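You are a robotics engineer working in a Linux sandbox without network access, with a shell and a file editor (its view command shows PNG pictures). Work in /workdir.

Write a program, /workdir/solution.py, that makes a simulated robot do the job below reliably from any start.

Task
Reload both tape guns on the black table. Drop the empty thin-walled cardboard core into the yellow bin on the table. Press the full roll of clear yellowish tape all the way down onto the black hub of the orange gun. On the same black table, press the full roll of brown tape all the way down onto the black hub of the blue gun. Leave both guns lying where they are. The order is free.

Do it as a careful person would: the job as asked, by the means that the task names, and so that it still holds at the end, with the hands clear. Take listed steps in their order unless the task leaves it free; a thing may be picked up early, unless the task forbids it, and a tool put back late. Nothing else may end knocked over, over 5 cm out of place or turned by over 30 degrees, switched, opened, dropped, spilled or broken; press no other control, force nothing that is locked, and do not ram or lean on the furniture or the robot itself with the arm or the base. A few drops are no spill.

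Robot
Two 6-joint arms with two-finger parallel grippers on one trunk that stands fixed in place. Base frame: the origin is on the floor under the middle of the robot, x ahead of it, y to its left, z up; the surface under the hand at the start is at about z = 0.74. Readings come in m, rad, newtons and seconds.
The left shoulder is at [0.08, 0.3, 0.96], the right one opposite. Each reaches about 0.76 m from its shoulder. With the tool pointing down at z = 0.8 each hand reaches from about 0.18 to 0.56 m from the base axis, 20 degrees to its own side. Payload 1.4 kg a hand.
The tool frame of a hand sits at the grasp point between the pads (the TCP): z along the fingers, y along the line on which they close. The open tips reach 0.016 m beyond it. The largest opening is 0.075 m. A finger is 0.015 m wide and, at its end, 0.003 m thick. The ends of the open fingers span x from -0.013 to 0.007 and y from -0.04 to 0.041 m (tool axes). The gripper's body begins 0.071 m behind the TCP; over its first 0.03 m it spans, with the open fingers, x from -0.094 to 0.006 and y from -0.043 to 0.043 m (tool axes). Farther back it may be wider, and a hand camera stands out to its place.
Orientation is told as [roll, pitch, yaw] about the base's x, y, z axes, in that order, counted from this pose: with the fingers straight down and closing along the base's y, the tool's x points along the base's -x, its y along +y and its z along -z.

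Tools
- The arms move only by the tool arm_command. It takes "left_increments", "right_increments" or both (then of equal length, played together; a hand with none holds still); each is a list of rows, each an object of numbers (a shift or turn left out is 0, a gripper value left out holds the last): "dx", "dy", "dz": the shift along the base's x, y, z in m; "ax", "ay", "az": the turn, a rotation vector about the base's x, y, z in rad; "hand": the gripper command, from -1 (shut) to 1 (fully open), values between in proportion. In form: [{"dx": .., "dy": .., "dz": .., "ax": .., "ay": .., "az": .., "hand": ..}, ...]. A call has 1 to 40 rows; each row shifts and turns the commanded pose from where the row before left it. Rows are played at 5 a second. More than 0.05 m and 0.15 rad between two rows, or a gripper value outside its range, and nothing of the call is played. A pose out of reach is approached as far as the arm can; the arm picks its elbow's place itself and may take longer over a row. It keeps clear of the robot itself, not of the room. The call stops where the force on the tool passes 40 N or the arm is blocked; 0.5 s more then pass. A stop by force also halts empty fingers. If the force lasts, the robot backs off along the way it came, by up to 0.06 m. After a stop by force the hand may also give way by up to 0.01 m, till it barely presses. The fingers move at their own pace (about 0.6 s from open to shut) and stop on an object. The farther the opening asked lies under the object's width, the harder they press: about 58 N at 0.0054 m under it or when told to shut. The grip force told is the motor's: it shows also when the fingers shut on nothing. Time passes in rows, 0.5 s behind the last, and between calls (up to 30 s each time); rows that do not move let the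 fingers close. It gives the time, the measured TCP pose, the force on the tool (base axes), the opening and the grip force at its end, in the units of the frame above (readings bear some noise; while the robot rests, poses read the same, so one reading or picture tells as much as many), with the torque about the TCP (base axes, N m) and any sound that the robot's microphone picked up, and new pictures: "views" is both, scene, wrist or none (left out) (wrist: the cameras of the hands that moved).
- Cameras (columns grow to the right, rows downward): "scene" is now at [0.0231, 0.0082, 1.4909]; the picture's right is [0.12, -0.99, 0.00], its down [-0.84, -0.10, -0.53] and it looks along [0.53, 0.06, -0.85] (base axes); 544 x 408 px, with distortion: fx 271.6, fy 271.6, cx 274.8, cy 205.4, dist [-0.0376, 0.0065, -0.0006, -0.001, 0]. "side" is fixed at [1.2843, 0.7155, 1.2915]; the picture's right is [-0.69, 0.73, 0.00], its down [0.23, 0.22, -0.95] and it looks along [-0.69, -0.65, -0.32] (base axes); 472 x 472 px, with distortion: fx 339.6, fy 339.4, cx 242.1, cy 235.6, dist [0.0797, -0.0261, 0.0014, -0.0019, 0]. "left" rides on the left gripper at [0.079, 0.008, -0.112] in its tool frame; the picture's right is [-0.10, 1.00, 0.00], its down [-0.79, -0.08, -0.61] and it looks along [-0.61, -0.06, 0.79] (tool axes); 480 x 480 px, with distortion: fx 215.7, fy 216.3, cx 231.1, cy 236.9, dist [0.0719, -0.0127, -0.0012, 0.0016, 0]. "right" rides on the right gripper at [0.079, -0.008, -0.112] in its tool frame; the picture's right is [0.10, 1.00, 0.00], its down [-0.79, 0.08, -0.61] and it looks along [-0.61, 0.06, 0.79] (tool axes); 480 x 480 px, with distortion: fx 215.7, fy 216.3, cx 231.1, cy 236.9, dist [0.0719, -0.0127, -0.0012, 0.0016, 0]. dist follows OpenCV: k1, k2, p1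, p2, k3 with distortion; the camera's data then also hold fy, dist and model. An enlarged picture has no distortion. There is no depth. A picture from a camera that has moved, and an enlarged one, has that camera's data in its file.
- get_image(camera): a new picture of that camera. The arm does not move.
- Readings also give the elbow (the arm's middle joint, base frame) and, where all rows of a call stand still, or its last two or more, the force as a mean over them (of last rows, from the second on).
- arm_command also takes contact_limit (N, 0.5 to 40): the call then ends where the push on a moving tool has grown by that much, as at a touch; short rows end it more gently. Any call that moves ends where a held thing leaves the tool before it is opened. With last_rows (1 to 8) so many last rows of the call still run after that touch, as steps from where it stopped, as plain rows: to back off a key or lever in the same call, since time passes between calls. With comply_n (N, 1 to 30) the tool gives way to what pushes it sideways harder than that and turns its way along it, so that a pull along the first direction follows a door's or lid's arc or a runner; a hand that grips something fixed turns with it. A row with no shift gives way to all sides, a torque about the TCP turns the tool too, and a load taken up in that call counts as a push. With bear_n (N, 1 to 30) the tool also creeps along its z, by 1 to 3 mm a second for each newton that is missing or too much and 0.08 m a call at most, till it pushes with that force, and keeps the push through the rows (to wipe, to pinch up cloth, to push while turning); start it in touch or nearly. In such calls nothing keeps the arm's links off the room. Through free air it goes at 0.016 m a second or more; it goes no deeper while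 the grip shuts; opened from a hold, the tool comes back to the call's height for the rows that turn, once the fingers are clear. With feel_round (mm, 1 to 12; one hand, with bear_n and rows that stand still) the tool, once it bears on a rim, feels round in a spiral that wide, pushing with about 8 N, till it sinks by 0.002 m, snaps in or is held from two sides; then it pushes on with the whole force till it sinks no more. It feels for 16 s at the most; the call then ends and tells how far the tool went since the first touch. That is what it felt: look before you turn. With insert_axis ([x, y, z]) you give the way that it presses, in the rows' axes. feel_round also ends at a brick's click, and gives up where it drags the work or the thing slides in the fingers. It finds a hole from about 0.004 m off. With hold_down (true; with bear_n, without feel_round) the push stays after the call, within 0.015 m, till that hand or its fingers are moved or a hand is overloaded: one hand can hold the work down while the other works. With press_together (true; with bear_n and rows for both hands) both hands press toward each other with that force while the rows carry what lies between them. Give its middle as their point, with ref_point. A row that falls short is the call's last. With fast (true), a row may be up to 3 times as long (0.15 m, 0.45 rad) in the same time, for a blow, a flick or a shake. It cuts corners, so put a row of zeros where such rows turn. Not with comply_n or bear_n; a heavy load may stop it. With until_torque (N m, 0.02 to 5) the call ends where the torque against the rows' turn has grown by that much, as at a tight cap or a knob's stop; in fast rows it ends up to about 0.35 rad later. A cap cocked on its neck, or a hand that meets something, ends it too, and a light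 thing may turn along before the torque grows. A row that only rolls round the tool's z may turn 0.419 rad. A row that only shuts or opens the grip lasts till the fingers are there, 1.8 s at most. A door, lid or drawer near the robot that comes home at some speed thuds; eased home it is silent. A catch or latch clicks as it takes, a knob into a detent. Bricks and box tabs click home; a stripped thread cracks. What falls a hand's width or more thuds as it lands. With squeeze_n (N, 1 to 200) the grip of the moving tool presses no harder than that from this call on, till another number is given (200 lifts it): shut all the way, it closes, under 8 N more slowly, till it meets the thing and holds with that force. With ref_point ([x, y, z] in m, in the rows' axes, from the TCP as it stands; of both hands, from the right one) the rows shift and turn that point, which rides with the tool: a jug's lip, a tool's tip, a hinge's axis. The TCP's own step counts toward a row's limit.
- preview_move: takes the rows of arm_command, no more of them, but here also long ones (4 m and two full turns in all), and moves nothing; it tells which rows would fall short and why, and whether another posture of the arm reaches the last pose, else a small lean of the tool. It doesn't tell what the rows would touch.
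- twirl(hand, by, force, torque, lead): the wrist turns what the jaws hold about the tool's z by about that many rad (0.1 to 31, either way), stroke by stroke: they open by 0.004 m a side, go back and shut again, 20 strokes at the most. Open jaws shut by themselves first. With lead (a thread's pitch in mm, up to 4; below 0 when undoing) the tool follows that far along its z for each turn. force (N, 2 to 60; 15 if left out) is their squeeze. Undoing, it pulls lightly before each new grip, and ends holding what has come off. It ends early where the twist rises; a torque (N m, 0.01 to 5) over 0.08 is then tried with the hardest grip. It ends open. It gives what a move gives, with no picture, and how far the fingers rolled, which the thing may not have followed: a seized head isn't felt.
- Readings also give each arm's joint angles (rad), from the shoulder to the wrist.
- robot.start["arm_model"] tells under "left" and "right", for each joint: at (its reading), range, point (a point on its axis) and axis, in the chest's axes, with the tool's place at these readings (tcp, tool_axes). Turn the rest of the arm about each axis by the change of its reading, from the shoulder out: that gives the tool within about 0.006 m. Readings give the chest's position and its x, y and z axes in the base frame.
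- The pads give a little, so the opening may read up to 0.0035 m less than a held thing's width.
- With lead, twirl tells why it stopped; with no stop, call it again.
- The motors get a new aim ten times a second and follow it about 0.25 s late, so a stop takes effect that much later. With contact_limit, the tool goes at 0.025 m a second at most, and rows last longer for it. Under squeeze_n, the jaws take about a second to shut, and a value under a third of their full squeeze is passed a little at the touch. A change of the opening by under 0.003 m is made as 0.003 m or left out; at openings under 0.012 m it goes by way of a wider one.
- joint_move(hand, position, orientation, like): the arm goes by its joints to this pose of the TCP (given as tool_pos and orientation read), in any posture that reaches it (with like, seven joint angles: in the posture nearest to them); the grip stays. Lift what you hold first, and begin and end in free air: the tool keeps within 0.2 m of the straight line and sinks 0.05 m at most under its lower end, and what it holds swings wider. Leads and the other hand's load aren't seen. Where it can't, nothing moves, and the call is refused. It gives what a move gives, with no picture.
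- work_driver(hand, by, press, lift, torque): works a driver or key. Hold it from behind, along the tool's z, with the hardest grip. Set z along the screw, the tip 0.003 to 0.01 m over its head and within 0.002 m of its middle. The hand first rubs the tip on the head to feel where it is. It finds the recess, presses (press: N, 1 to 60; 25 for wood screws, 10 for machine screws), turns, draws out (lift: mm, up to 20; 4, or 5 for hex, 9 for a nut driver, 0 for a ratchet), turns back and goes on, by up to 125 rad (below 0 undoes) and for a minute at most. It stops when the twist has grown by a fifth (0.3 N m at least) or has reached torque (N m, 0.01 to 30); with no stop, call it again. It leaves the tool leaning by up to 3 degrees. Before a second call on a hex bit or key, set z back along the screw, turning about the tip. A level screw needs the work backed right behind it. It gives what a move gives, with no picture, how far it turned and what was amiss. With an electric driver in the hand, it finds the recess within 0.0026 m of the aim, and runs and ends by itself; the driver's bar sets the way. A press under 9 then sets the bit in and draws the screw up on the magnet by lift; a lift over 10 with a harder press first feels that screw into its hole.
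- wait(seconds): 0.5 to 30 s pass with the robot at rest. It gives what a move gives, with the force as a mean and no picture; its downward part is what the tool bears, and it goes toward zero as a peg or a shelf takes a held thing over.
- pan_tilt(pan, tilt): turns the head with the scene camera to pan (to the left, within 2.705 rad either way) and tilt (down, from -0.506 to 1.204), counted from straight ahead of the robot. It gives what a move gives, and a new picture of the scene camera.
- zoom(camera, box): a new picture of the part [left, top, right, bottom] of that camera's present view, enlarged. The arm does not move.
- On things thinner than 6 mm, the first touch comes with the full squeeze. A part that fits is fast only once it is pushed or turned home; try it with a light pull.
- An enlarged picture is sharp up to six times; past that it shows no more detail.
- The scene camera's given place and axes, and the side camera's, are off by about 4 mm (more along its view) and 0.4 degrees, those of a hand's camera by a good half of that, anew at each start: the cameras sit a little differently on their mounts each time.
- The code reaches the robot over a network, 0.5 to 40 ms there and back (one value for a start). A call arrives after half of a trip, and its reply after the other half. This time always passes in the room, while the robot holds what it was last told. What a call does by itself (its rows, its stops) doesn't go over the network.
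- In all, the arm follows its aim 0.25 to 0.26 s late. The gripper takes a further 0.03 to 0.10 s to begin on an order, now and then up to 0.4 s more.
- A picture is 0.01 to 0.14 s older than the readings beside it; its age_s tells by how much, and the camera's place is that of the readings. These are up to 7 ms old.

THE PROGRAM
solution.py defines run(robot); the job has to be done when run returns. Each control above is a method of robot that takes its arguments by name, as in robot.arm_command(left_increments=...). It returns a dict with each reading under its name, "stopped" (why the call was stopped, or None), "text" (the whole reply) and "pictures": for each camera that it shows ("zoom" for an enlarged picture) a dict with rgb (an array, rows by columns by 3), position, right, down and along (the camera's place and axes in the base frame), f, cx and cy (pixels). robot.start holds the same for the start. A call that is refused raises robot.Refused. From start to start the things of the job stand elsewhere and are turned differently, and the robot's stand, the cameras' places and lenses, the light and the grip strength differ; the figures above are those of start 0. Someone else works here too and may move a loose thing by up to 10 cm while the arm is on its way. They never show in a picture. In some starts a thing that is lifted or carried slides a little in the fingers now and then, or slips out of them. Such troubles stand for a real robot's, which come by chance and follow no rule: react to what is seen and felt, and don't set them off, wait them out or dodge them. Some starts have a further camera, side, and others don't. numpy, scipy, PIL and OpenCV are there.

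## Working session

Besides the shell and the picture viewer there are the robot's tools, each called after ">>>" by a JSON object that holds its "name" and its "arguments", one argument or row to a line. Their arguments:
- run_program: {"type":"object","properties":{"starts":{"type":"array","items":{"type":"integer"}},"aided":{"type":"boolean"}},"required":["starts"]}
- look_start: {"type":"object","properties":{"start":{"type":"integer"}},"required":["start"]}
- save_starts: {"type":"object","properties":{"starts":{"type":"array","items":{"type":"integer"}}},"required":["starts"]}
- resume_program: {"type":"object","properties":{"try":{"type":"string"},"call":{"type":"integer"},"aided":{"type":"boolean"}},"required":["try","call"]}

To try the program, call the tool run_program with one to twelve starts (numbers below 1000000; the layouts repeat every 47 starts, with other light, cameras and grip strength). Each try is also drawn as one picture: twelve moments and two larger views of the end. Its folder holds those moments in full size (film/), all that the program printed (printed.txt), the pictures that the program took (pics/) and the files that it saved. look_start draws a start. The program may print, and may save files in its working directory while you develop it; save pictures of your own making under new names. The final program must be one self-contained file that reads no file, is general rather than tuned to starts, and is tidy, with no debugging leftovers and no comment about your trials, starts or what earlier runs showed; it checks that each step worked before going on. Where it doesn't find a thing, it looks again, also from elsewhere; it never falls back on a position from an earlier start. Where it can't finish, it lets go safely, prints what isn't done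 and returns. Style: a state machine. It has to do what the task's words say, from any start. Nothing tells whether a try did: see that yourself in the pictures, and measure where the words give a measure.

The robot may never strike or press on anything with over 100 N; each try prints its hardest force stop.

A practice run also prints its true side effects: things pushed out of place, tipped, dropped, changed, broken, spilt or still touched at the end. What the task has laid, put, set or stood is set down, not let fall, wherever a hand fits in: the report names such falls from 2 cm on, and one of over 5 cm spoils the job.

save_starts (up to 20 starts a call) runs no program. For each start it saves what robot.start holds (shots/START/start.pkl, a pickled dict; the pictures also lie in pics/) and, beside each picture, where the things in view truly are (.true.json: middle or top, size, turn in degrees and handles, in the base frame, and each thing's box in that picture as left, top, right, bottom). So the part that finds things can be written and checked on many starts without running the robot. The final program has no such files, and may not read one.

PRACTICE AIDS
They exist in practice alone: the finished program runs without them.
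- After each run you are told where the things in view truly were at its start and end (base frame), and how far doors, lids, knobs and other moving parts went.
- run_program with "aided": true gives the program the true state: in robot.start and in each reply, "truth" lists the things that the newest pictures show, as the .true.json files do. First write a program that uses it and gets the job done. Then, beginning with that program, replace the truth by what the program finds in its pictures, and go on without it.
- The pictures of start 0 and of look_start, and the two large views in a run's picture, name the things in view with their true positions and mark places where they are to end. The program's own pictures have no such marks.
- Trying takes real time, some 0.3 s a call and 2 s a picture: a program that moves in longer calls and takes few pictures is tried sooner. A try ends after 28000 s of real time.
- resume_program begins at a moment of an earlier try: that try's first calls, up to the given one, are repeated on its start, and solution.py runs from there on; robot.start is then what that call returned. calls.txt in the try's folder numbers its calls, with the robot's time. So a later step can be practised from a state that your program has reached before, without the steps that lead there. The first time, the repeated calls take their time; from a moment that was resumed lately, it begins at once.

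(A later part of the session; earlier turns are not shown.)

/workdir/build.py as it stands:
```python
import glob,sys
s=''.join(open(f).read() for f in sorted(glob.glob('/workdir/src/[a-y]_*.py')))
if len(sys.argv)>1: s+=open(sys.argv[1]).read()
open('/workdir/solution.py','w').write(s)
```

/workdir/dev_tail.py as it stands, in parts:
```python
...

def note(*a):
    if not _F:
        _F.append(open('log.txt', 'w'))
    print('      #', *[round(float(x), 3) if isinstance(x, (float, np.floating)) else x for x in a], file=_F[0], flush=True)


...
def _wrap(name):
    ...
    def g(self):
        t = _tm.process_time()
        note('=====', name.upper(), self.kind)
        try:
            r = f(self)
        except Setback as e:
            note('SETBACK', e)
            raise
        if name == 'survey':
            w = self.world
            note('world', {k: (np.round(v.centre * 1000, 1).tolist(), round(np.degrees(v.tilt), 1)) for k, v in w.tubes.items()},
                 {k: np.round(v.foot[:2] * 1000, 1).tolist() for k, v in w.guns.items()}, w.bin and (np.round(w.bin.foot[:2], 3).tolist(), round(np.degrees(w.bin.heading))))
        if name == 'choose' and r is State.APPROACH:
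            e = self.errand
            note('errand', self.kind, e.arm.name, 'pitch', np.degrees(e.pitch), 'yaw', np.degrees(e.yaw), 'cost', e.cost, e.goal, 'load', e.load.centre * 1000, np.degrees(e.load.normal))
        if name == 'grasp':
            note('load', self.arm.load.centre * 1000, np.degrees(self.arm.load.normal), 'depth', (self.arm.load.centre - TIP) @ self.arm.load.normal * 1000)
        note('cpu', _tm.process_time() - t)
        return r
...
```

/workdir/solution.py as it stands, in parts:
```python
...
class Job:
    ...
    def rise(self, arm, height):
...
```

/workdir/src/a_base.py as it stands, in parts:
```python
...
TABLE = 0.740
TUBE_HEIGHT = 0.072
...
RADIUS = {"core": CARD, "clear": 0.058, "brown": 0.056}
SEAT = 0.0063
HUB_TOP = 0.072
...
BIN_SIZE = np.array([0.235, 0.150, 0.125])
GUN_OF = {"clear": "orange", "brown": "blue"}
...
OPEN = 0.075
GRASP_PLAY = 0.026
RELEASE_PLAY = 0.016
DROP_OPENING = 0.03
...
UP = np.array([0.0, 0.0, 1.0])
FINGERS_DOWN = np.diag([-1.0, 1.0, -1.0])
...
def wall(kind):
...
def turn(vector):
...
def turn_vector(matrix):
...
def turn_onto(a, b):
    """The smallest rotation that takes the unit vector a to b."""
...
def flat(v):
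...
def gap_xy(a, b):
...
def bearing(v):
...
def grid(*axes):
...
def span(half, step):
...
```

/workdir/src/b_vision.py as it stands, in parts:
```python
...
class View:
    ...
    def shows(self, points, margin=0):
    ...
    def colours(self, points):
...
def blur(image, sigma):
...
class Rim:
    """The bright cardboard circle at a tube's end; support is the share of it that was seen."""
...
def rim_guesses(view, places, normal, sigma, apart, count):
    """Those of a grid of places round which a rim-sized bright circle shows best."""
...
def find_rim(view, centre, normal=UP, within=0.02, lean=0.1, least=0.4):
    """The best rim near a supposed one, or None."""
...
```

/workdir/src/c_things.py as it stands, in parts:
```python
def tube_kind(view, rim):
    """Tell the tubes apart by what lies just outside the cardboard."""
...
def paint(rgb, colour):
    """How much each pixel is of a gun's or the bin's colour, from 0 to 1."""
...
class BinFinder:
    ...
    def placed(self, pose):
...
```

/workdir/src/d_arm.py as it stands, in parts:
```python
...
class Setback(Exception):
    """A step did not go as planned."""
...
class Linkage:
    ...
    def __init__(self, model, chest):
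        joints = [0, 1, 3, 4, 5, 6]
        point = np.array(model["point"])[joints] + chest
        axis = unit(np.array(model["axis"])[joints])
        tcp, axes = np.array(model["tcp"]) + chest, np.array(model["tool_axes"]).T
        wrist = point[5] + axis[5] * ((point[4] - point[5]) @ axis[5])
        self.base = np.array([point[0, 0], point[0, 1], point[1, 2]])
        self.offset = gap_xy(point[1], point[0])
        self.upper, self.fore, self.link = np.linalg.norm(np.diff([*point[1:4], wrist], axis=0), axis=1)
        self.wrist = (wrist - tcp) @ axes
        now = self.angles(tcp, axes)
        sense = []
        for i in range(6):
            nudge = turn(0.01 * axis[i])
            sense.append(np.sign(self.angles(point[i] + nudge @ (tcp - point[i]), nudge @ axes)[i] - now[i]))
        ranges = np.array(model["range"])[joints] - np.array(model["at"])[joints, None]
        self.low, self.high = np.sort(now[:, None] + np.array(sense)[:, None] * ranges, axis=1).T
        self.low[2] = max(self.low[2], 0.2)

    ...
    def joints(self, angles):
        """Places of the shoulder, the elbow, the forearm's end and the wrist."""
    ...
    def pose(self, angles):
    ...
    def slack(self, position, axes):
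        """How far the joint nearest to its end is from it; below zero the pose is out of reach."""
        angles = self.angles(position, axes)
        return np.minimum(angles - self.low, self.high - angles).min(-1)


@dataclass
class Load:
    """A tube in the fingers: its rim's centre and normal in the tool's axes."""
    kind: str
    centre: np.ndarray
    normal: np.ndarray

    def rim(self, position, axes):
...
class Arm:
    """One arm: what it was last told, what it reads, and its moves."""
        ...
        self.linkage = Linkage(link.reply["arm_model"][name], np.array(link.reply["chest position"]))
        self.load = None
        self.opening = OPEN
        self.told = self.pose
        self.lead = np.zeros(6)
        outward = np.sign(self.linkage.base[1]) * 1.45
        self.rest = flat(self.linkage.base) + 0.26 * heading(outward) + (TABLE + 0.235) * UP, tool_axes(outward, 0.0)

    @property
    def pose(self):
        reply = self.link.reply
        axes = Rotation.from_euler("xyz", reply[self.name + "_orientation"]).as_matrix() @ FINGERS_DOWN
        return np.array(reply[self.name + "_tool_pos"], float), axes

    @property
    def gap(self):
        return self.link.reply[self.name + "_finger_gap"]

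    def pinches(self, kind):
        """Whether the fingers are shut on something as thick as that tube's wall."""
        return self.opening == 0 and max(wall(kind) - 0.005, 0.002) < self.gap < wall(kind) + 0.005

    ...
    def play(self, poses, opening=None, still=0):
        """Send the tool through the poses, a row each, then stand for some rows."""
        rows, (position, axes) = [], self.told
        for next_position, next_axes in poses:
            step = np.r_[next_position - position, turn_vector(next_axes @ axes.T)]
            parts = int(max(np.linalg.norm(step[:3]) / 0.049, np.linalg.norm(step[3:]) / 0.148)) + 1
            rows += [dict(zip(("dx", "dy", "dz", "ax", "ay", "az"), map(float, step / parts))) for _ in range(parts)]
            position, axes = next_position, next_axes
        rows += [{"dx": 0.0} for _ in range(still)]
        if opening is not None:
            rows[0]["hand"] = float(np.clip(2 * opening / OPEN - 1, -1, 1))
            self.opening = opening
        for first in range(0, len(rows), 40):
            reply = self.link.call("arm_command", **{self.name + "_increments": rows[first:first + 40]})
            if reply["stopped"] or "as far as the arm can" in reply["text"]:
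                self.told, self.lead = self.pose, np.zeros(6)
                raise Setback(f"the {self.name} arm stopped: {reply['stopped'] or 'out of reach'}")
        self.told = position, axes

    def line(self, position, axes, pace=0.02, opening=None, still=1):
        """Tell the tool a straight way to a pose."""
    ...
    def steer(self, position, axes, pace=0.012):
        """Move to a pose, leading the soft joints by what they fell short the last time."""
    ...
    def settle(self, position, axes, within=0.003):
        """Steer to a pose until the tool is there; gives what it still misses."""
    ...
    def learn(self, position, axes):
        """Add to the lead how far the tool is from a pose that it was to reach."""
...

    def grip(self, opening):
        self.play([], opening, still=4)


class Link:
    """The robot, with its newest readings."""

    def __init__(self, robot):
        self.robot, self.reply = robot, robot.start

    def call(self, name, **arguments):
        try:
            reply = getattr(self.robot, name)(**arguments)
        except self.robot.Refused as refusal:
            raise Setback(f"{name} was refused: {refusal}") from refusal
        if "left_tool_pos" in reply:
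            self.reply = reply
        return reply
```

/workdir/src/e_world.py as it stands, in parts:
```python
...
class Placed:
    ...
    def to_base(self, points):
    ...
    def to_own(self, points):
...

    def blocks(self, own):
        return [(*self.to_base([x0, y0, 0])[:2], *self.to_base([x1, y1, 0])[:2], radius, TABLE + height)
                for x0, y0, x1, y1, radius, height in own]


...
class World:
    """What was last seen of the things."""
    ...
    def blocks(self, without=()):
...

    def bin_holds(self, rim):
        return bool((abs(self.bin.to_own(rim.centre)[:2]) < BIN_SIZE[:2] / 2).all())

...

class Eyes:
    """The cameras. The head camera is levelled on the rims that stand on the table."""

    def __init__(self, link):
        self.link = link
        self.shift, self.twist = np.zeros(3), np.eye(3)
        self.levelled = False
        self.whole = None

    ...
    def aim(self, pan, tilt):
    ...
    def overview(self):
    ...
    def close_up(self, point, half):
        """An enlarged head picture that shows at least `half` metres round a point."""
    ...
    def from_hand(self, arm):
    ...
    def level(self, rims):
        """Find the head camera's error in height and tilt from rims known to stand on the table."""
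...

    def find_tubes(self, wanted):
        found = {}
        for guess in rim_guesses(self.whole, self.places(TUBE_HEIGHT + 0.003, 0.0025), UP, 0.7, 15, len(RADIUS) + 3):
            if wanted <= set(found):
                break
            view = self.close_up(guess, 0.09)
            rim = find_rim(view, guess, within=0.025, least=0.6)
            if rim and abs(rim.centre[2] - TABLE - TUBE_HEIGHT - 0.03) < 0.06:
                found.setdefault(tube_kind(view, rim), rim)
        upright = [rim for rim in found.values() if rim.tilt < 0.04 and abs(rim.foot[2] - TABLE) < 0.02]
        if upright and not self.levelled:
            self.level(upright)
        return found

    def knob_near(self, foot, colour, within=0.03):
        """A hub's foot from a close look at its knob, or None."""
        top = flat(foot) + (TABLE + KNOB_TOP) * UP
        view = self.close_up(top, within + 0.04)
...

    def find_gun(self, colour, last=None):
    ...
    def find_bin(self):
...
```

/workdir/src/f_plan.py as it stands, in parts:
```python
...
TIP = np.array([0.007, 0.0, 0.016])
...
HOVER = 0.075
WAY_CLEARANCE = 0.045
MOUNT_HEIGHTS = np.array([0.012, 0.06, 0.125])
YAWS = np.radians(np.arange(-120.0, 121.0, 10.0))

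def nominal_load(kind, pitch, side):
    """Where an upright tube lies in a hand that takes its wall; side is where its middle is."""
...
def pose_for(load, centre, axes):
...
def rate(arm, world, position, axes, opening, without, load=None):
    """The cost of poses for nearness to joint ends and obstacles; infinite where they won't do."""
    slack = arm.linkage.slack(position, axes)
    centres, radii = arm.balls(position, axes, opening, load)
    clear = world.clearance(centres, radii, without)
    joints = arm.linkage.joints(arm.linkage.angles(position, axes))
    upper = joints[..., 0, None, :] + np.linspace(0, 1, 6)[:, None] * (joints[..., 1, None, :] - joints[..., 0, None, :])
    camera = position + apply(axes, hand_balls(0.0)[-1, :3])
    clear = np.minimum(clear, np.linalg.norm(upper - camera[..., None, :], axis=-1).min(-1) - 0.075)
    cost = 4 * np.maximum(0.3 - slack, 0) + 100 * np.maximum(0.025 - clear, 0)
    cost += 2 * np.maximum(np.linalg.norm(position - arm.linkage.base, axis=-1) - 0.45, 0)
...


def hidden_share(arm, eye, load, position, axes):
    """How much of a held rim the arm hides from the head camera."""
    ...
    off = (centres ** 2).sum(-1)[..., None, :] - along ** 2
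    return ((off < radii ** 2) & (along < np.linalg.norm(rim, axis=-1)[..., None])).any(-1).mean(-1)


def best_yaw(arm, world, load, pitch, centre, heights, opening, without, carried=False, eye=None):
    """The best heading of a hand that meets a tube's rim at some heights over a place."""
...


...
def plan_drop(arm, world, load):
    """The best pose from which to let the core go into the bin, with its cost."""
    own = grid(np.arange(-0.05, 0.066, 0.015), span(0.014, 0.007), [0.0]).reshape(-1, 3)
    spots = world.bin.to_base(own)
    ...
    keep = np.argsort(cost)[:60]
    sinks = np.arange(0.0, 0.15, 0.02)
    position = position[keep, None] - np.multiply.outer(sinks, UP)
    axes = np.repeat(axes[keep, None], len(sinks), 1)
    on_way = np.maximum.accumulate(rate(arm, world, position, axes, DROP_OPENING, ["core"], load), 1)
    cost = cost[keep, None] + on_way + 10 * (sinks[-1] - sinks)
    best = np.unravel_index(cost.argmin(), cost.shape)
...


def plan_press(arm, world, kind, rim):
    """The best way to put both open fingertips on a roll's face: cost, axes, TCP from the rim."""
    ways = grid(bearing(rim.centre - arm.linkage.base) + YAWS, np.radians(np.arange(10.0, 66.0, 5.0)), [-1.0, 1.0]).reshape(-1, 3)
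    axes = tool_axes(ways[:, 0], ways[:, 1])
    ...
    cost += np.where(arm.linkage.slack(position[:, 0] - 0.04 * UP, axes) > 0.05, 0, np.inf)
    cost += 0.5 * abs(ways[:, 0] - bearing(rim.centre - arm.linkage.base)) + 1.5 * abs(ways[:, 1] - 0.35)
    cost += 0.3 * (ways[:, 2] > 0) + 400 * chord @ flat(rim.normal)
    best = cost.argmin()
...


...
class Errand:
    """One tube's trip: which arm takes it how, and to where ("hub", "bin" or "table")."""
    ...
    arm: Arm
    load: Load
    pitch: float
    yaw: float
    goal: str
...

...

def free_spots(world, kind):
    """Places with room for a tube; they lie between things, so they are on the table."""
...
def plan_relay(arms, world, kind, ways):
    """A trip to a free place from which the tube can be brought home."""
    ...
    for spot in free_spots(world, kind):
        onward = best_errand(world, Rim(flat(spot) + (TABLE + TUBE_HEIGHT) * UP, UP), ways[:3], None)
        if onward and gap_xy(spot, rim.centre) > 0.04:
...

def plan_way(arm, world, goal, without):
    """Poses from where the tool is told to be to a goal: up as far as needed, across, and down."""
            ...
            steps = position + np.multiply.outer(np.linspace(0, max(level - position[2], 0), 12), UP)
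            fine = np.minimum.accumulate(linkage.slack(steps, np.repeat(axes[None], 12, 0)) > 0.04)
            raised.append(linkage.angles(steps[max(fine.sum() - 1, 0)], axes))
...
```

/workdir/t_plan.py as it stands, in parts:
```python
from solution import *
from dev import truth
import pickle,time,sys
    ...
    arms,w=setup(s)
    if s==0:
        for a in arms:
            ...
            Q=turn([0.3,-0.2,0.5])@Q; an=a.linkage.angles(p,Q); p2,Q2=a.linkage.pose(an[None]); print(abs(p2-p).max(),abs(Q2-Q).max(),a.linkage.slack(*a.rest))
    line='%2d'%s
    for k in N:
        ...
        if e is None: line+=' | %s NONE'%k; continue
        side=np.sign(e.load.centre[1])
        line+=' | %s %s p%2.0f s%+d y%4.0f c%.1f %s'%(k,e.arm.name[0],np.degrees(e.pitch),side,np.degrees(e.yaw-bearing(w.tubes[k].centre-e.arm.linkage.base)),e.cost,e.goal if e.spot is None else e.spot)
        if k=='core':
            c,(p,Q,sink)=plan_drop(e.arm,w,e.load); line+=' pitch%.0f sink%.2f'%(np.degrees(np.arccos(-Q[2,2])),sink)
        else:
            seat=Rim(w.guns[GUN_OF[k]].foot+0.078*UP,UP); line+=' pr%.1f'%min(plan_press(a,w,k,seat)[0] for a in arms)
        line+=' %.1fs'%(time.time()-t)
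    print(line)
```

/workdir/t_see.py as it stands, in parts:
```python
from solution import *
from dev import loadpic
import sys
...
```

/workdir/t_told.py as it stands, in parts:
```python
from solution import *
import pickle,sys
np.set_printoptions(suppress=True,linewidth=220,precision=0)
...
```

```bash
cd /workdir && cat > ed.py <<'E'
def sub(f,a,b,n=1):
    f='/workdir/src/'+f if '/' not in f else f
    s=open(f).read(); assert s.count(a)>=1,(f,a); assert n==0 or s.count(a)==n,(f,a,s.count(a)); open(f,'w').write(s.replace(a,b))
def between(f,a,b,new):
    """replace from the start of a up to (not including) b"""
    f='/workdir/src/'+f if '/' not in f else f
    s=open(f).read(); i=s.index(a); j=len(s) if b is None else s.index(b,i); open(f,'w').write(s[:i]+new+s[j:])
E
python3 - <<'E'
from ed import *
# ---- arm
sub('d_arm.py',"self.low[2] = max(self.low[2], 0.2)","self.low[2] = max(self.low[2], 0.25)")
sub('d_arm.py','''        return np.minimum(angles - self.low, self.high - angles).min(-1)
''','''        return np.minimum(angles - self.low, self.high - angles).min(-1)

    def nearest(self, position, axes):
        """The pose itself or, where that is out of reach, one close to it."""
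        if self.slack(position, axes) >= 0:
            return position, axes
        angles = self.angles(position, axes)
        angles[1:4] += np.array([-0.5, 1.0, -0.5]) * max(self.low[2] - angles[2], 0)
        return self.pose(np.clip(angles, self.low, self.high))
''')
sub('d_arm.py','''    def pinches(self''','''    @property
    def push(self):
        return self.link.reply[self.name + "_wrist_force"][2]

    def pinches(self''')
sub('d_arm.py',"        for next_position, next_axes in poses:\n","        for next_position, next_axes in (self.linkage.nearest(*pose) for pose in poses):\n")
between('d_arm.py','    def grip(self','class Link:','''    def rise(self, height):
        position, axes = self.told
        self.line(position + height * UP, axes, pace=0.015)

    def push_down(self, distance, force):
        """Sink by a distance, or until the tool presses with a force; gives the distance left."""
        (position, axes), start = self.told, self.pose[0][2]
        left, ordered = distance, 0.0
        while left > 0.003:
            lag = ordered - (distance - left)
            if lag > 0.06 or (lag > 0.012 and self.push > force):
                break
            ordered += min(left, 0.01)
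            self.line(position - ordered * UP, axes, pace=0.006)
            left = distance - (start - self.pose[0][2])
        return left

    def relax(self):
        """Stop straining against what the tool rests on."""
        self.line(*self.pose)
        self.lead = np.zeros(6)

    def grip(self, opening):
        self.play([], opening, still=4)


''')
# ---- world
sub('e_world.py','''    def blocks(self, own):''','''    def blocks(self, own):''')
between('e_world.py','    def bin_holds(self','class Eyes','''    def in_bin(self, point):
        return self.bin is not None and bool((abs(self.bin.to_own(point)[:2]) < BIN_SIZE[:2] / 2).all())

    def over_seat(self, kind):
        """How far a roll on its own hub is from being home; None if it isn't on it."""
        rim, gun = self.tubes.get(kind), self.guns.get(GUN_OF.get(kind))
        if rim is None or gun is None or gap_xy(rim.foot, gun.foot) > 0.012 or rim.foot[2] > TABLE + HUB_TOP - 0.005:
            return None
        return rim.foot[2] - TABLE - SEAT


''')
between('e_world.py','    def find_tubes(self','    def knob_near','''    def find_tubes(self, world, wanted):
        """Add the standing tubes of this view to the world, until the wanted kinds are there."""
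        found = []
        for guess in rim_guesses(self.whole, self.places(TUBE_HEIGHT + 0.003, 0.0025), UP, 0.7, 15, len(RADIUS) + 3):
            if wanted <= set(world.tubes):
                break
            view = self.close_up(guess, 0.09)
            rim = find_rim(view, guess, within=0.025, least=0.6)
            if rim and abs(rim.foot[2] - TABLE - 0.03) < 0.06:
                kind = "core" if world.in_bin(rim.centre) else tube_kind(view, rim)
                if world.tubes.setdefault(kind, rim) is rim and rim.tilt < 0.04 and abs(rim.foot[2] - TABLE) < 0.02:
                    found.append(rim)
        if found and not self.levelled:
            self.level(found)

''')
s=open('/workdir/src/e_world.py').read().rstrip('\n')+'''

    def bin_mouth(self, placed):
        """How yellow each square millimetre of the bin's opening looks."""
        own = grid(span(BIN_SIZE[0] / 2 - 0.008, 0.001), span(BIN_SIZE[1] / 2 - 0.008, 0.001), BIN_SIZE[2:])[:, :, 0]
        view = self.close_up(placed.foot + BIN_SIZE[2] * UP, 0.14)
        return blur(paint(view.colours(placed.to_base(own)), "yellow"), 1.5)

    def has_moved(self, foot, colour):
        """Whether a thing's colour shows round it where it didn't in the last whole picture."""
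        places = foot + grid(span(0.3, 0.004), span(0.3, 0.004), [0.05])[:, :, 0]
        before, now = (blur(paint(view.colours(places), colour), 1.0) for view in (self.whole, self.overview()))
        new = (now > 0.6) & (maximum_filter(before, 5) < 0.2)
        note('new paint', colour, new.sum(), (before > 0.6).sum())
        return new.sum() > 1500
'''
open('/workdir/src/e_world.py','w').write(s)
# ---- plan
sub('f_plan.py',"YAWS = np.radians(np.arange(-120.0, 121.0, 10.0))","YAWS = np.radians(np.arange(-180.0, 180.0, 10.0))")
sub('f_plan.py','''    slack = arm.linkage.slack(position, axes)
    centres''','''    angles, slack = arm.linkage.angles(position, axes), arm.linkage.slack(position, axes)
    centres''')
sub('f_plan.py','''    joints = arm.linkage.joints(arm.linkage.angles(position, axes))
    upper''','''    joints = arm.linkage.joints(angles)
    upper''')
sub('f_plan.py',"    cost = 4 * np.maximum(0.3 - slack, 0) + 100 * np.maximum(0.025 - clear, 0)","    cost = 4 * np.maximum(0.3 - slack, 0) + 100 * np.maximum(0.025 - clear, 0) + 0.25 * abs(angles[..., 4:]).sum(-1)")
between('f_plan.py','def hidden_share','    centres, radii','''def hiding_cost(arm, eye, load, position, axes):
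    """The cost of poses for how much of a held rim the arm hides from the head camera."""
''')
sub('f_plan.py',"    return ((off < radii ** 2) & (along < np.linalg.norm(rim, axis=-1)[..., None])).any(-1).mean(-1)",
"""    hidden = ((off < radii ** 2) & (along < np.linalg.norm(rim, axis=-1)[..., None])).any(-1).mean(-1)
    return 8 * np.maximum(hidden - 0.25, 0)""")
between('f_plan.py','def best_yaw','    own = grid','''def best_axes(arm, world, load, rim, heights, opening, without, eye=None):
    """The best way round a tube for a hand that holds it at some heights over a rim: cost and tool axes."""
    straight = turn_onto(FINGERS_DOWN @ load.normal, UP) @ FINGERS_DOWN
    ways = turn_onto(UP, rim.normal) @ turn(np.multiply.outer(YAWS, UP)) @ straight
    position, axes = pose_for(load, rim.centre + np.multiply.outer(heights, rim.normal), np.repeat(ways[:, None], len(heights), 1))
    cost = rate(arm, world, position, axes, opening, without)
    if eye is not None:
        cost += hiding_cost(arm, eye, load, position, axes)
    return cost.max(1).min(), ways[cost.max(1).argmin()]


def standing_at(spot, lift=0.0):
    return Rim(flat(spot) + (TABLE + TUBE_HEIGHT + lift) * UP, UP)


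def plan_pick(arm, world, load, rim):
    return best_axes(arm, world, load, rim, [0.0, 0.04, HOVER, 0.1], wall(load.kind) + GRASP_PLAY, [load.kind])


def plan_mount(arm, world, load, eye):
    colour = GUN_OF[load.kind]
    seat = standing_at(world.guns[colour].foot, SEAT)
    return best_axes(arm, world, load, seat, [0.012, 0.06, 0.135], wall(load.kind) + RELEASE_PLAY, [load.kind, colour], eye)


def plan_stand(arm, world, load, spot):
    return best_axes(arm, world, load, standing_at(spot), [0.0, 0.04, 0.1], wall(load.kind) + GRASP_PLAY, [load.kind])


def plan_drop(arm, world, load, eye):
    """The best pose from which to let the core go into the bin, with its cost."""
''')
sub('f_plan.py',"MOUNT_HEIGHTS = np.array([0.012, 0.06, 0.125])\n","")
sub('f_plan.py',"    sinks = np.arange(0.0, 0.15, 0.02)\n","    cost = cost[keep] + 0.6 * hiding_cost(arm, eye, load, position[keep], axes[keep])\n    sinks = np.arange(0.0, 0.15, 0.02)\n")
sub('f_plan.py',"    cost = cost[keep, None] + on_way","    cost = cost[:, None] + on_way")
sub('f_plan.py',"ways = grid(bearing(rim.centre - arm.linkage.base) + YAWS,","ways = grid(YAWS,")
sub('f_plan.py',"    cost += 0.5 * abs(ways[:, 0] - bearing(rim.centre - arm.linkage.base)) + 1.5 * abs(ways[:, 1] - 0.35)\n    cost += 0.3 * (ways[:, 2] > 0) + 400 * chord @ flat(rim.normal)","    cost += 1.5 * abs(ways[:, 1] - 0.35) + 0.3 * (ways[:, 2] > 0) + 400 * chord @ flat(rim.normal)")
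between('f_plan.py','    pitch: float\n','def free_spots','''    axes: np.ndarray
    goal: str
    spot: np.ndarray = None


def holds(kind):
    """The ways to hold a tube, with what each costs."""
    best = 0.6 if kind == "core" else 0.4
    for pitch in np.radians(np.arange(0.0, 41.0 if kind == "core" else 61.0, 5.0)):
        for side in (1, -1):
            yield 2.5 * abs(pitch - best), nominal_load(kind, pitch, side)


def rank_holds(arms, kind, ending):
    """Every arm and hold for which an ending can be planned, the cheapest first."""
    ways = [(cost + ending(arm, load)[0], arm, load) for arm in arms for cost, load in holds(kind)]
    return sorted((way for way in ways if np.isfinite(way[0])), key=lambda way: way[0])


def best_errand(world, rim, ways, goal, spot=None):
    best = None
    for cost, arm, load in ways:
        if best and cost >= best.cost:
            break
        extra, axes = plan_pick(arm, world, load, rim)
        if np.isfinite(extra) and (best is None or cost + extra < best.cost):
            best = Errand(cost + extra, arm, load, axes, goal, spot)
    return best


''')
between('f_plan.py','        onward = best_errand','def plan_way','''        onward = best_errand(world, standing_at(spot), ways[:3], "table")
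        if onward and gap_xy(spot, rim.centre) > 0.04:
            options.append((onward.cost + 2 * gap_xy(spot, rim.centre), spot))
    for _, spot in sorted(options, key=lambda option: option[0])[:8]:
        stands = rank_holds(arms, kind, lambda arm, load: plan_stand(arm, world, load, spot))
        errand = best_errand(world, rim, stands, "table", spot)
        if errand:
            return errand
    return None


def plan_errand(arms, world, kind, eye, relay):
    """The trip that brings a tube home or, with relay and failing that, nearer to it."""
    ending, goal = (plan_drop, "bin") if kind == "core" else (plan_mount, "hub")
    ways = rank_holds(arms, kind, lambda arm, load: ending(arm, world, load, eye))
    errand = best_errand(world, world.tubes[kind], ways, goal)
    return plan_relay(arms, world, kind, ways) if relay and ways and errand is None else errand


''')
sub('f_plan.py',"np.repeat(axes[None], 12, 0)) > 0.04)","np.repeat(axes[None], 12, 0)) > 0.15)")
E
cat > src/g_job.py <<'E'

# ---------------------------------------------------------------- the job

HEAD_TILT = 0.95
HEAD_POSES = [(0.0, HEAD_TILT), (0.6, HEAD_TILT), (-0.6, HEAD_TILT), (0.0, 0.7), (0.0, 1.2)]
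MOST_TRIES = 6
MOST_SETBACKS = 24
SEATED_WITHIN = 0.003
CORE_PATCH = 400
TOUCH_FORCE, MOUNT_FORCE, PRESS_FORCE = 8.0, 16.0, 14.0
UNDONE = {"core": "the empty core is not in the yellow bin",
          "clear": "the clear roll is not pressed home on the orange gun",
          "brown": "the brown roll is not pressed home on the blue gun"}


class State(Enum):
    SURVEY = auto()
    CHOOSE = auto()
    APPROACH = auto()
    GRASP = auto()
    DROP = auto()
    ALIGN = auto()
    MOUNT = auto()
    STAND = auto()
    PRESS = auto()
    RECOVER = auto()
    END = auto()


class Job:
    """The state machine. Each state is a method that returns the next state or raises a Setback."""

    def __init__(self, robot):
        self.link = Link(robot)
        self.arms = [Arm(self.link, name) for name in ("left", "right")]
        self.eyes = Eyes(self.link)
        self.world = World()
        self.kind = self.arm = self.errand = self.held = self.empty_bin = None
        self.finished = set()
        self.tries = Counter()
        self.setbacks = []

    def run(self):
        state = State.SURVEY
        while state is not State.END:
            try:
                state = getattr(self, state.name.lower())()
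            except Setback as setback:
                print(f"{state.name.lower()}: {setback}")
                self.setbacks.append(state)
                state = State.RECOVER if len(self.setbacks) < MOST_SETBACKS + 4 else State.END
        for kind, text in UNDONE.items():
            if not self.done(kind):
                print(f"Not done: {text}.")

    # -- what several states share

    def done(self, kind):
        rim, height = self.world.tubes.get(kind), self.world.over_seat(kind)
        if kind == "core":
            return self.world.in_bin(rim.centre) if rim else kind in self.finished
        return kind in self.finished and height is not None and height < SEATED_WITHIN

    def travel(self, arm, goal, opening=None, without=()):
        arm.play(plan_way(arm, self.world, goal, without), opening, still=1)
        arm.lead = np.zeros(6)
        arm.learn(*goal)

    def park(self):
        for arm in self.arms:
            if gap_xy(arm.pose[0], arm.rest[0]) > 0.05:
                self.travel(arm, arm.rest, without=[self.kind])
                arm.told = arm.pose

    def sight(self, rim, within):
        """A tube by the hand camera: its rim as the arm must aim for it, and the hand's skew."""
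        seen = find_rim(self.eyes.from_hand(self.arm), rim.centre, rim.normal, within=0.03)
        if seen:
            skew, position = turn_onto(rim.normal, seen.normal), self.arm.pose[0]
            centre = position + skew.T @ (seen.centre - position)
            note('bias', (centre - rim.centre) * 1000, np.degrees(turn_vector(skew)), seen.support)
            if np.linalg.norm(centre - rim.centre) < within:
                return Rim(centre, rim.normal), skew
        raise Setback(f"the {self.kind} tube isn't where it was")

    def check_hold(self):
        """Measure how the tube lies in the fingers."""
        arm = self.arm
        position, axes = arm.pose
        expected = arm.load.rim(position, axes)
        seen = find_rim(self.eyes.from_hand(arm), expected.centre, expected.normal, lean=0.15, least=0.35)
        if seen is None or not arm.pinches(self.kind):
            raise Setback(f"the {self.kind} tube isn't seen in the hand")
        arm.load = Load(self.kind, (seen.centre - position) @ axes, seen.normal @ axes)
        note('load', arm.load.centre * 1000, np.degrees(arm.load.normal), 'depth', (arm.load.centre - TIP) @ arm.load.normal * 1000, seen.support)

    def held_rim(self):
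        """The held tube's rim as the head camera sees it, or None."""
        expected = self.arm.load.rim(*self.arm.pose)
        seen = find_rim(self.eyes.close_up(expected.centre, 0.08), expected.centre, expected.normal, within=0.025)
        return seen if seen and np.linalg.norm(seen.centre - expected.centre) < 0.04 else None

    def let_go(self, play):
        """Open the fingers on a tube that has its support, and draw them out of it."""
        arm = self.arm
        arm.relax()
        arm.grip(wall(self.kind) + play)
        arm.load = None
        arm.rise(0.06)

    # -- the states

    def survey(self):
        """Take the arms out of the way and look at the whole table."""
        self.park()
        last, world = self.world, World()
        if self.empty_bin is not None:
            self.eyes.overview()
            hidden = (self.empty_bin > 0.5) & (self.eyes.bin_mouth(last.bin) < 0.25)
            self.empty_bin = None
            note('core patch', hidden.sum())
            if hidden.sum() > CORE_PATCH:
                self.finished.add("core")
        wanted = set(RADIUS) - (self.finished & {"core"})
        for pan, tilt in HEAD_POSES:
            self.eyes.aim(pan, tilt)
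            world.bin = world.bin or self.eyes.find_bin()
            self.eyes.find_tubes(world, wanted)
            for colour in GUN_OF.values():
                gun = world.guns.get(colour) or self.eyes.find_gun(colour, last.guns.get(colour))
                if gun:
                    world.guns[colour] = gun
            if world.bin and len(world.guns) == len(GUN_OF) and wanted <= set(world.tubes):
                break
        self.world = world
        return State.CHOOSE

    def choose(self):
        """Pick the next step from what the table shows."""
        world = self.world
        todo = [kind for kind in RADIUS if kind in world.tubes and not self.done(kind) and self.tries[kind] < MOST_TRIES
                and (world.bin if kind == "core" else GUN_OF[kind] in world.guns) and len(self.setbacks) < MOST_SETBACKS]
        for kind in todo:
            if world.over_seat(kind) is not None:
                self.kind = kind
                self.tries[kind] += 1
                return State.PRESS
        for relay in (False, True):
            for kind in todo:
                self.errand = plan_errand(self.arms, world, kind, self.eyes.whole.position, relay)
                if self.errand:
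                    self.kind, self.arm = kind, self.errand.arm
                    self.finished.discard(kind)
                    self.tries[kind] += 1
                    self.face_goal()
                    return State.APPROACH
        return State.END

    def face_goal(self):
        """Turn the head to where the tube is to go, and take a fresh look at that place."""
        goal = self.world.bin if self.kind == "core" else self.world.guns[GUN_OF[self.kind]]
        self.eyes.aim(bearing(goal.foot), HEAD_TILT)
        if self.kind == "core":
            self.empty_bin = self.eyes.bin_mouth(goal)
        else:
            foot = self.eyes.knob_near(goal.foot, GUN_OF[self.kind])
            if foot is None:
                raise Setback(f"the {GUN_OF[self.kind]} gun's hub isn't where it was")
            goal.foot = foot

    def approach(self):
        """Bring the open fingers round the tube's wall, guided by the hand camera."""
        arm, load, axes, rim = self.arm, self.errand.load, self.errand.axes, self.world.tubes[self.kind]
        self.travel(arm, pose_for(load, rim.centre + HOVER * rim.normal, axes), wall(self.kind) + GRASP_PLAY)
        for leeway, height, within in ((0.04, 0.04, 0.005), (0.012, 0.0, 0.003)):
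            rim, skew = self.sight(rim, leeway)
            arm.settle(pose_for(load, rim.centre + height * rim.normal, axes)[0], skew @ axes, within)
        rim, _ = self.sight(rim, 0.012)
        miss = pose_for(load, rim.centre, axes)[0] - arm.pose[0]
        note('miss', miss * 1000, arm.lead * 1000)
        if np.linalg.norm(miss) > 0.009:
            raise Setback("the fingers don't get down beside the wall")
        return State.GRASP

    def grasp(self):
        """Shut the fingers, lift a little and see that the tube came along."""
        arm = self.arm
        arm.grip(0.0)
        if not arm.pinches(self.kind):
            raise Setback(f"the fingers shut to {arm.gap * 1000:.0f} mm, which isn't the wall")
        arm.load = self.errand.load
        arm.rise(0.05)
        self.check_hold()
        return {"bin": State.DROP, "hub": State.ALIGN, "table": State.STAND}[self.errand.goal]

    def drop(self):
        """Carry the core into the bin's mouth and let it go."""
        arm = self.arm
        cost, way = plan_drop(arm, self.world, arm.load, self.eyes.whole.position)
        if not np.isfinite(cost):
            raise Setback("the bin can't be reached with this hold")
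        position, axes, sink = way
        self.travel(arm, (position + sink * UP, axes), without=["core"])
        if self.eyes.has_moved(self.world.bin.foot, "yellow"):
            raise Setback("the bin isn't where it was")
        self.check_hold()
        seen = self.held_rim()
        if seen:
            position = position + arm.load.rim(*arm.pose).centre - seen.centre
        note('drop shift', (position - way[0]) * 1000, 'sink', sink, 'aim', self.world.bin.to_own(way[0] + axes @ (arm.load.centre - 0.036 * arm.load.normal)) * 1000)
        for share in (0.5, 0.0):
            arm.steer(position + share * sink * UP, axes)
        arm.grip(DROP_OPENING)
        arm.grip(0.0)
        if arm.pinches("core"):
            raise Setback("the core hangs on a finger")
        arm.load = None
        arm.rise(sink)
        return State.SURVEY

    def align(self):
        """Carry the roll over its hub and line it up, guided by the head camera."""
        arm, colour = self.arm, GUN_OF[self.kind]
        hub = self.world.guns[colour].foot
        cost, axes = plan_mount(arm, self.world, arm.load, self.eyes.whole.position)
        if not np.isfinite(cost):
            raise Setback("the hub can't be reached with this hold")
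        self.travel(arm, pose_for(arm.load, standing_at(hub, 0.14).centre, axes), without=[self.kind])
        if self.eyes.has_moved(hub, colour):
            raise Setback(f"the {colour} gun isn't where it was")
        self.check_hold()
        for height in (0.125, 0.11, 0.096, 0.084, 0.084, 0.096, 0.084, 0.084, 0.084):
            rim = self.held = self.held_rim()
            if rim is None:
                raise Setback(f"the head camera doesn't see the held {self.kind} roll")
            note('align', (rim.foot - hub) * 1000, np.degrees(rim.normal[:2]), rim.support)
            if rim.foot[2] < TABLE + 0.092 and gap_xy(rim.foot, hub) < 0.0025 and rim.tilt < 0.025:
                return State.MOUNT
            (position, axes), straight = arm.pose, turn_onto(rim.normal, UP)
            arm.steer(hub + height * UP + straight @ (position - rim.foot), straight @ axes)
        raise Setback("the roll can't be lined up with the hub")

    def mount(self):
        """Push the roll down over the hub as far as the inner finger can go, and let it go."""
        arm = self.arm
        lowest = max(HUB_TOP - TUBE_HEIGHT + (arm.load.centre - TIP) @ arm.load.normal, SEAT)
        left = arm.push_down(self.held.foot[2] - TABLE - lowest, MOUNT_FORCE)
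        note('mount left', left * 1000)
        if lowest + left > 0.045:
            raise Setback("the roll jams on top of the hub")
        self.let_go(RELEASE_PLAY)
        return State.SURVEY

    def stand(self):
        """Set the held tube down on the free place nearest to the errand's spot."""
        arm = self.arm
        for spot in sorted([self.errand.spot, *free_spots(self.world, self.kind)], key=lambda s: gap_xy(s, self.errand.spot)):
            cost, axes = plan_stand(arm, self.world, arm.load, spot)
            if np.isfinite(cost):
                goal = pose_for(arm.load, standing_at(spot, 0.045).centre, axes)
                self.travel(arm, goal, without=[self.kind])
                arm.steer(*goal)
                arm.push_down(0.09, TOUCH_FORCE)
                self.let_go(GRASP_PLAY)
                return State.SURVEY
        raise Setback("no free place is within reach")

    def press(self):
        """Press on the roll's face with both fingertips."""
        rim = self.world.tubes[self.kind]
        options = [(plan_press(arm, self.world, self.kind, rim), arm) for arm in self.arms]
        (cost, axes, offset), arm = min(options, key=lambda option: option[0][0])
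        if not np.isfinite(cost):
            raise Setback("no hand reaches the roll to press it")
        self.arm = arm
        self.travel(arm, (rim.centre + offset + HOVER * UP, axes), OPEN)
        for leeway, height in ((0.04, 0.035), (0.012, 0.012)):
            rim, skew = self.sight(rim, leeway)
            arm.settle(rim.centre + offset + height * UP, skew @ axes, 0.005)
        arm.push_down(0.1, PRESS_FORCE * (1.7 if self.kind in self.finished else 1.0))
        note('pressed', arm.push, (arm.pose[0] - rim.centre - offset) * 1000)
        arm.relax()
        arm.rise(0.06)
        self.finished.add(self.kind)
        return State.SURVEY

    def recover(self):
        """Get the hand clear after a setback; a tube that is still held is set down first."""
        arm = self.arm
        if arm is None or gap_xy(arm.pose[0], arm.rest[0]) < 0.05:
            return State.SURVEY
        if arm.load and arm.pinches(self.kind):
            if self.setbacks[-2:] != [State.STAND] * 2:
                self.errand.spot = self.world.tubes[self.kind].foot
                arm.relax() if arm.push > TOUCH_FORCE else None
                arm.rise(0.05)
                return State.STAND
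            arm.push_down(0.3, TOUCH_FORCE)
        if arm.opening == 0:
            self.let_go(GRASP_PLAY)
        else:
            arm.relax()
            arm.rise(0.06)
        return State.SURVEY


def run(robot):
    Job(robot).run()
E
python3 - <<'E'
from ed import *
f='/workdir/dev_tail.py'
sub(f,"""'pitch', np.degrees(e.pitch), 'yaw', np.degrees(e.yaw), 'cost', e.cost, e.goal, 'load', e.load.centre * 1000, np.degrees(e.load.normal))
        if name == 'grasp':
            note('load', self.arm.load.centre * 1000, np.degrees(self.arm.load.normal), 'depth', (self.arm.load.centre - TIP) @ self.arm.load.normal * 1000)
""","""'pitch', round(np.degrees(np.arctan2(-e.load.normal[0], -e.load.normal[2]))), 'side', int(np.sign(e.load.centre[1])), 'yaw', round(np.degrees(bearing(np.cross(e.axes[:, 1], UP)))), 'cost', e.cost, e.goal, e.spot)
""")
sub(f,"print('      #', *[","_print('      #', *[")
sub(f,"def note(*a):","_print = print\n\n\ndef print(*a):\n    if str(a[0]).startswith('Not done'):\n        _print(*a)\n    note('PRINT', *a)\n\n\ndef note(*a):")
f='/workdir/t_plan.py'
between(f,"    if s==0:","    line='%2d'","")
between(f,"        side=np.sign","        if k=='core'","""        line+=' | %s %s p%2.0f s%+d c%.1f %s'%(k,e.arm.name[0],np.degrees(np.arctan2(-e.load.normal[0], -e.load.normal[2])),np.sign(e.load.centre[1]),e.cost,'' if e.spot is None else e.spot)
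""")
sub(f,"plan_drop(e.arm,w,e.load);","plan_drop(e.arm,w,e.load,np.array([0.023,0,1.49])); del w.tubes['core'];")
sub(f,"line+=' %.1fs'%(time.time()-t)","line+=' %.0fs'%(time.time()-t) if time.time()-t>2 else ''")
E
python3 build.py dev_tail.py; nproc; seq 0 46 | xargs -n 6 -P 4 python3 t_plan.py | sort -n
```

```text
2
```

```bash
cd /workdir && python3 t_plan.py 0 2>&1 | tail -5; tail -15 t_plan.py
```

```text
    return [Arm(L,'left'),Arm(L,'right')],world(s)
if __name__=='__main__':
  for s in map(int,sys.argv[1:]):
    arms,w=setup(s)
    line='%2d'%s
    for k in N:
        t=time.time(); e=plan_errand(arms,w,k,np.array([0.023,0,1.49]),True)
        if e is None: line+=' | %s NONE'%k; continue
        line+=' | %s %s p%2.0f s%+d c%.1f %s'%(k,e.arm.name[0],np.degrees(np.arctan2(-e.load.normal[0], -e.load.normal[2])),np.sign(e.load.centre[1]),e.cost,'' if e.spot is None else e.spot)
        if k=='core':
            c,(p,Q,sink)=plan_drop(e.arm,w,e.load,np.array([0.023,0,1.49])); del w.tubes['core']; line+=' pitch%.0f sink%.2f'%(np.degrees(np.arccos(-Q[2,2])),sink)
        else:
            seat=Rim(w.guns[GUN_OF[k]].foot+0.078*UP,UP); line+=' pr%.1f'%min(plan_press(a,w,k,seat)[0] for a in arms)
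        line+=' %.0fs'%(time.time()-t) if time.time()-t>2 else ''
    print(line)
```

```bash
cd /workdir && rm -f log.txt && sed -i 's/^from dev import truth/from dev import truth\nfrom builtins import print/' t_plan.py && sed -i 's/^from dev import loadpic/from dev import loadpic\nfrom builtins import print/' t_see.py && sed -i 's/^import pickle,sys/import pickle,sys\nfrom builtins import print/' t_lag.py t_told.py && seq 0 46 | xargs -n 12 -P 2 python3 t_plan.py | sort -n
```

```text
 0 | core r p35 s+1 c3.6  pitch80 sink0.04 | clear r p25 s+1 c0.7  pr0.1 | brown l p15 s-1 c0.4  pr0.0
 1 | core r p40 s+1 c2.2  pitch50 sink0.12 | clear r p25 s+1 c0.4  pr0.1 | brown l p25 s-1 c0.5  pr0.1
 2 | core r p35 s+1 c2.8  pitch70 sink0.08 | clear r p25 s+1 c0.4  pr0.0 | brown l p25 s-1 c0.2  pr0.0
 3 | core r p35 s+1 c2.1  pitch60 sink0.08 | clear r p25 s+1 c0.8  pr0.1 | brown l p15 s-1 c0.4  pr0.0
 4 | core r p35 s+1 c3.8  pitch70 sink0.06 | clear r p30 s+1 c0.8  pr0.0 | brown l p25 s-1 c0.3  pr0.1
 5 | core r p35 s+1 c3.6  pitch70 sink0.08 | clear r p25 s+1 c0.3  pr0.0 | brown l p25 s-1 c0.2  pr0.0
 6 | core r p35 s+1 c2.0  pitch60 sink0.08 | clear r p25 s+1 c0.4  pr0.0 | brown l p25 s-1 c0.3  pr0.1
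 7 | core r p35 s+1 c1.5  pitch40 sink0.08 | clear r p25 s+1 c0.3  pr0.0 | brown l p25 s-1 c0.3  pr0.1
 8 | core r p35 s+1 c2.4  pitch70 sink0.06 | clear r p25 s+1 c1.0  pr0.1 | brown l p25 s-1 c0.3  pr0.1
 9 | core r p35 s+1 c2.5  pitch50 sink0.10 | clear r p25 s+1 c0.4  pr0.0 | brown l p20 s-1 c0.3  pr0.1
10 | core r p35 s+1 c2.5  pitch70 sink0.06 | clear r p25 s+1 c0.9  pr0.1 | brown l p25 s-1 c0.3  pr0.1
11 | core r p35 s+1 c1.8  pitch50 sink0.10 | clear r p20 s-1 c0.7  pr0.0 | brown l p40 s-1 c1.4 [0.59 0.06 0.77] pr1.2
12 | core r p40 s+1 c2.8  pitch60 sink0.10 | clear r p25 s+1 c0.3  pr0.0 | brown l p25 s-1 c0.3  pr0.1
13 | core r p35 s+1 c3.1  pitch70 sink0.04 | clear r p25 s+1 c1.0  pr0.1 | brown l p20 s-1 c0.3  pr0.1
14 | core r p40 s+1 c2.1  pitch50 sink0.12 | clear r p25 s-1 c0.5  pr0.0 | brown r p50 s+1 c3.1  pr1.2
15 | core r p35 s+1 c2.8  pitch70 sink0.06 | clear r p25 s+1 c1.0  pr0.1 | brown l p25 s-1 c0.3  pr0.1
16 | core r p35 s+1 c2.5  pitch60 sink0.08 | clear r p25 s+1 c0.2  pr0.0 | brown l p25 s-1 c0.2  pr0.1
17 | core r p35 s+1 c3.3  pitch70 sink0.04 | clear r p25 s+1 c0.4  pr0.0 | brown l p15 s-1 c0.4  pr0.0
18 | core r p35 s+1 c3.6  pitch70 sink0.04 | clear r p25 s+1 c0.4  pr0.0 | brown l p25 s-1 c0.3  pr0.1
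19 | core r p35 s+1 c3.4  pitch70 sink0.04 | clear r p25 s+1 c0.3  pr0.0 | brown l p20 s-1 c0.6  pr0.1
20 | core r p35 s+1 c2.2  pitch70 sink0.06 | clear r p25 s+1 c0.7  pr0.1 | brown l p25 s-1 c0.2  pr0.0
21 | core r p35 s+1 c2.3  pitch60 sink0.06 | clear r p25 s+1 c0.7  pr0.1 | brown l p15 s-1 c0.4  pr0.0
22 | core r p35 s+1 c3.7  pitch70 sink0.08 | clear r p25 s+1 c0.3  pr0.0 | brown l p20 s-1 c0.3  pr0.0
23 | core r p35 s+1 c3.2  pitch80 sink0.06 | clear r p25 s+1 c0.3  pr0.0 | brown l p25 s-1 c0.2  pr0.0
24 | core r p40 s+1 c2.9  pitch60 sink0.10 | clear r p25 s+1 c0.9  pr0.1 | brown l p20 s-1 c0.3  pr0.1
25 | core r p35 s+1 c3.5  pitch70 sink0.04 | clear r p25 s+1 c0.3  pr0.0 | brown l p25 s-1 c0.3  pr0.1
26 | core r p40 s+1 c1.7  pitch50 sink0.12 | clear r p25 s+1 c0.3  pr0.0 | brown l p25 s-1 c0.3  pr0.1
27 | core r p35 s+1 c2.4  pitch60 sink0.06 | clear r p25 s+1 c0.2  pr0.0 | brown l p25 s-1 c0.3  pr0.1
28 | core r p35 s+1 c2.5  pitch70 sink0.06 | clear r p25 s+1 c0.3  pr0.0 | brown l p25 s-1 c0.3  pr0.1
29 | core r p35 s+1 c3.7  pitch80 sink0.04 | clear r p25 s+1 c0.3  pr0.0 | brown l p25 s-1 c0.2  pr0.0
30 | core r p35 s+1 c3.0  pitch70 sink0.04 | clear r p25 s+1 c0.3  pr0.0 | brown l p25 s-1 c0.2  pr0.0
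31 | core r p40 s+1 c3.2  pitch70 sink0.04 | clear r p25 s+1 c0.9  pr0.1 | brown l p25 s-1 c0.2  pr0.1
32 | core r p35 s+1 c1.9  pitch50 sink0.08 | clear r p25 s+1 c0.3  pr0.0 | brown l p25 s-1 c0.2  pr0.1
33 | core r p35 s+1 c2.1  pitch60 sink0.06 | clear r p25 s+1 c0.4  pr0.1 | brown l p25 s-1 c0.3  pr0.1
34 | core r p35 s+1 c3.1  pitch60 sink0.04 | clear r p25 s+1 c0.9  pr0.1 | brown l p25 s-1 c0.3  pr0.1
35 | core r p40 s+1 c2.6  pitch70 sink0.06 | clear r p25 s+1 c0.7  pr0.1 | brown l p25 s-1 c0.1  pr0.0
36 | core r p35 s+1 c2.0  pitch60 sink0.06 | clear r p25 s+1 c0.3  pr0.0 | brown l p25 s-1 c0.4  pr0.1
37 | core r p35 s+1 c3.2  pitch70 sink0.04 | clear r p25 s+1 c0.7  pr0.1 | brown l p25 s-1 c0.2  pr0.0
38 | core r p40 s+1 c2.6  pitch60 sink0.10 | clear r p25 s+1 c0.8  pr0.1 | brown l p25 s-1 c0.2  pr0.0
39 | core r p40 s+1 c2.3  pitch50 sink0.10 | clear r p25 s+1 c0.2  pr0.0 | brown l p25 s-1 c0.3  pr0.1
40 | core r p35 s+1 c3.3  pitch70 sink0.04 | clear r p25 s+1 c0.4  pr0.0 | brown l p25 s-1 c0.2  pr0.0
41 | core r p35 s+1 c3.7  pitch80 sink0.04 | clear r p25 s+1 c0.8  pr0.1 | brown l p25 s-1 c0.1  pr0.0
42 | core r p35 s+1 c2.7  pitch60 sink0.04 | clear r p25 s+1 c1.0  pr0.1 | brown l p25 s-1 c0.3  pr0.1
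43 | core r p35 s+1 c3.1  pitch70 sink0.04 | clear r p25 s+1 c0.3  pr0.0 | brown l p25 s-1 c0.2  pr0.0
44 | core r p35 s+1 c1.7  pitch40 sink0.08 | clear r p25 s+1 c0.3  pr0.0 | brown l p25 s-1 c0.4  pr0.1
45 | core r p40 s+1 c3.0  pitch60 sink0.08 | clear r p25 s+1 c0.4  pr0.0 | brown l p25 s-1 c0.4  pr0.1
46 | core r p35 s+1 c2.2  pitch60 sink0.08 | clear r p25 s+1 c0.3  pr0.0 | brown l p30 s-1 c0.5  pr0.3
```

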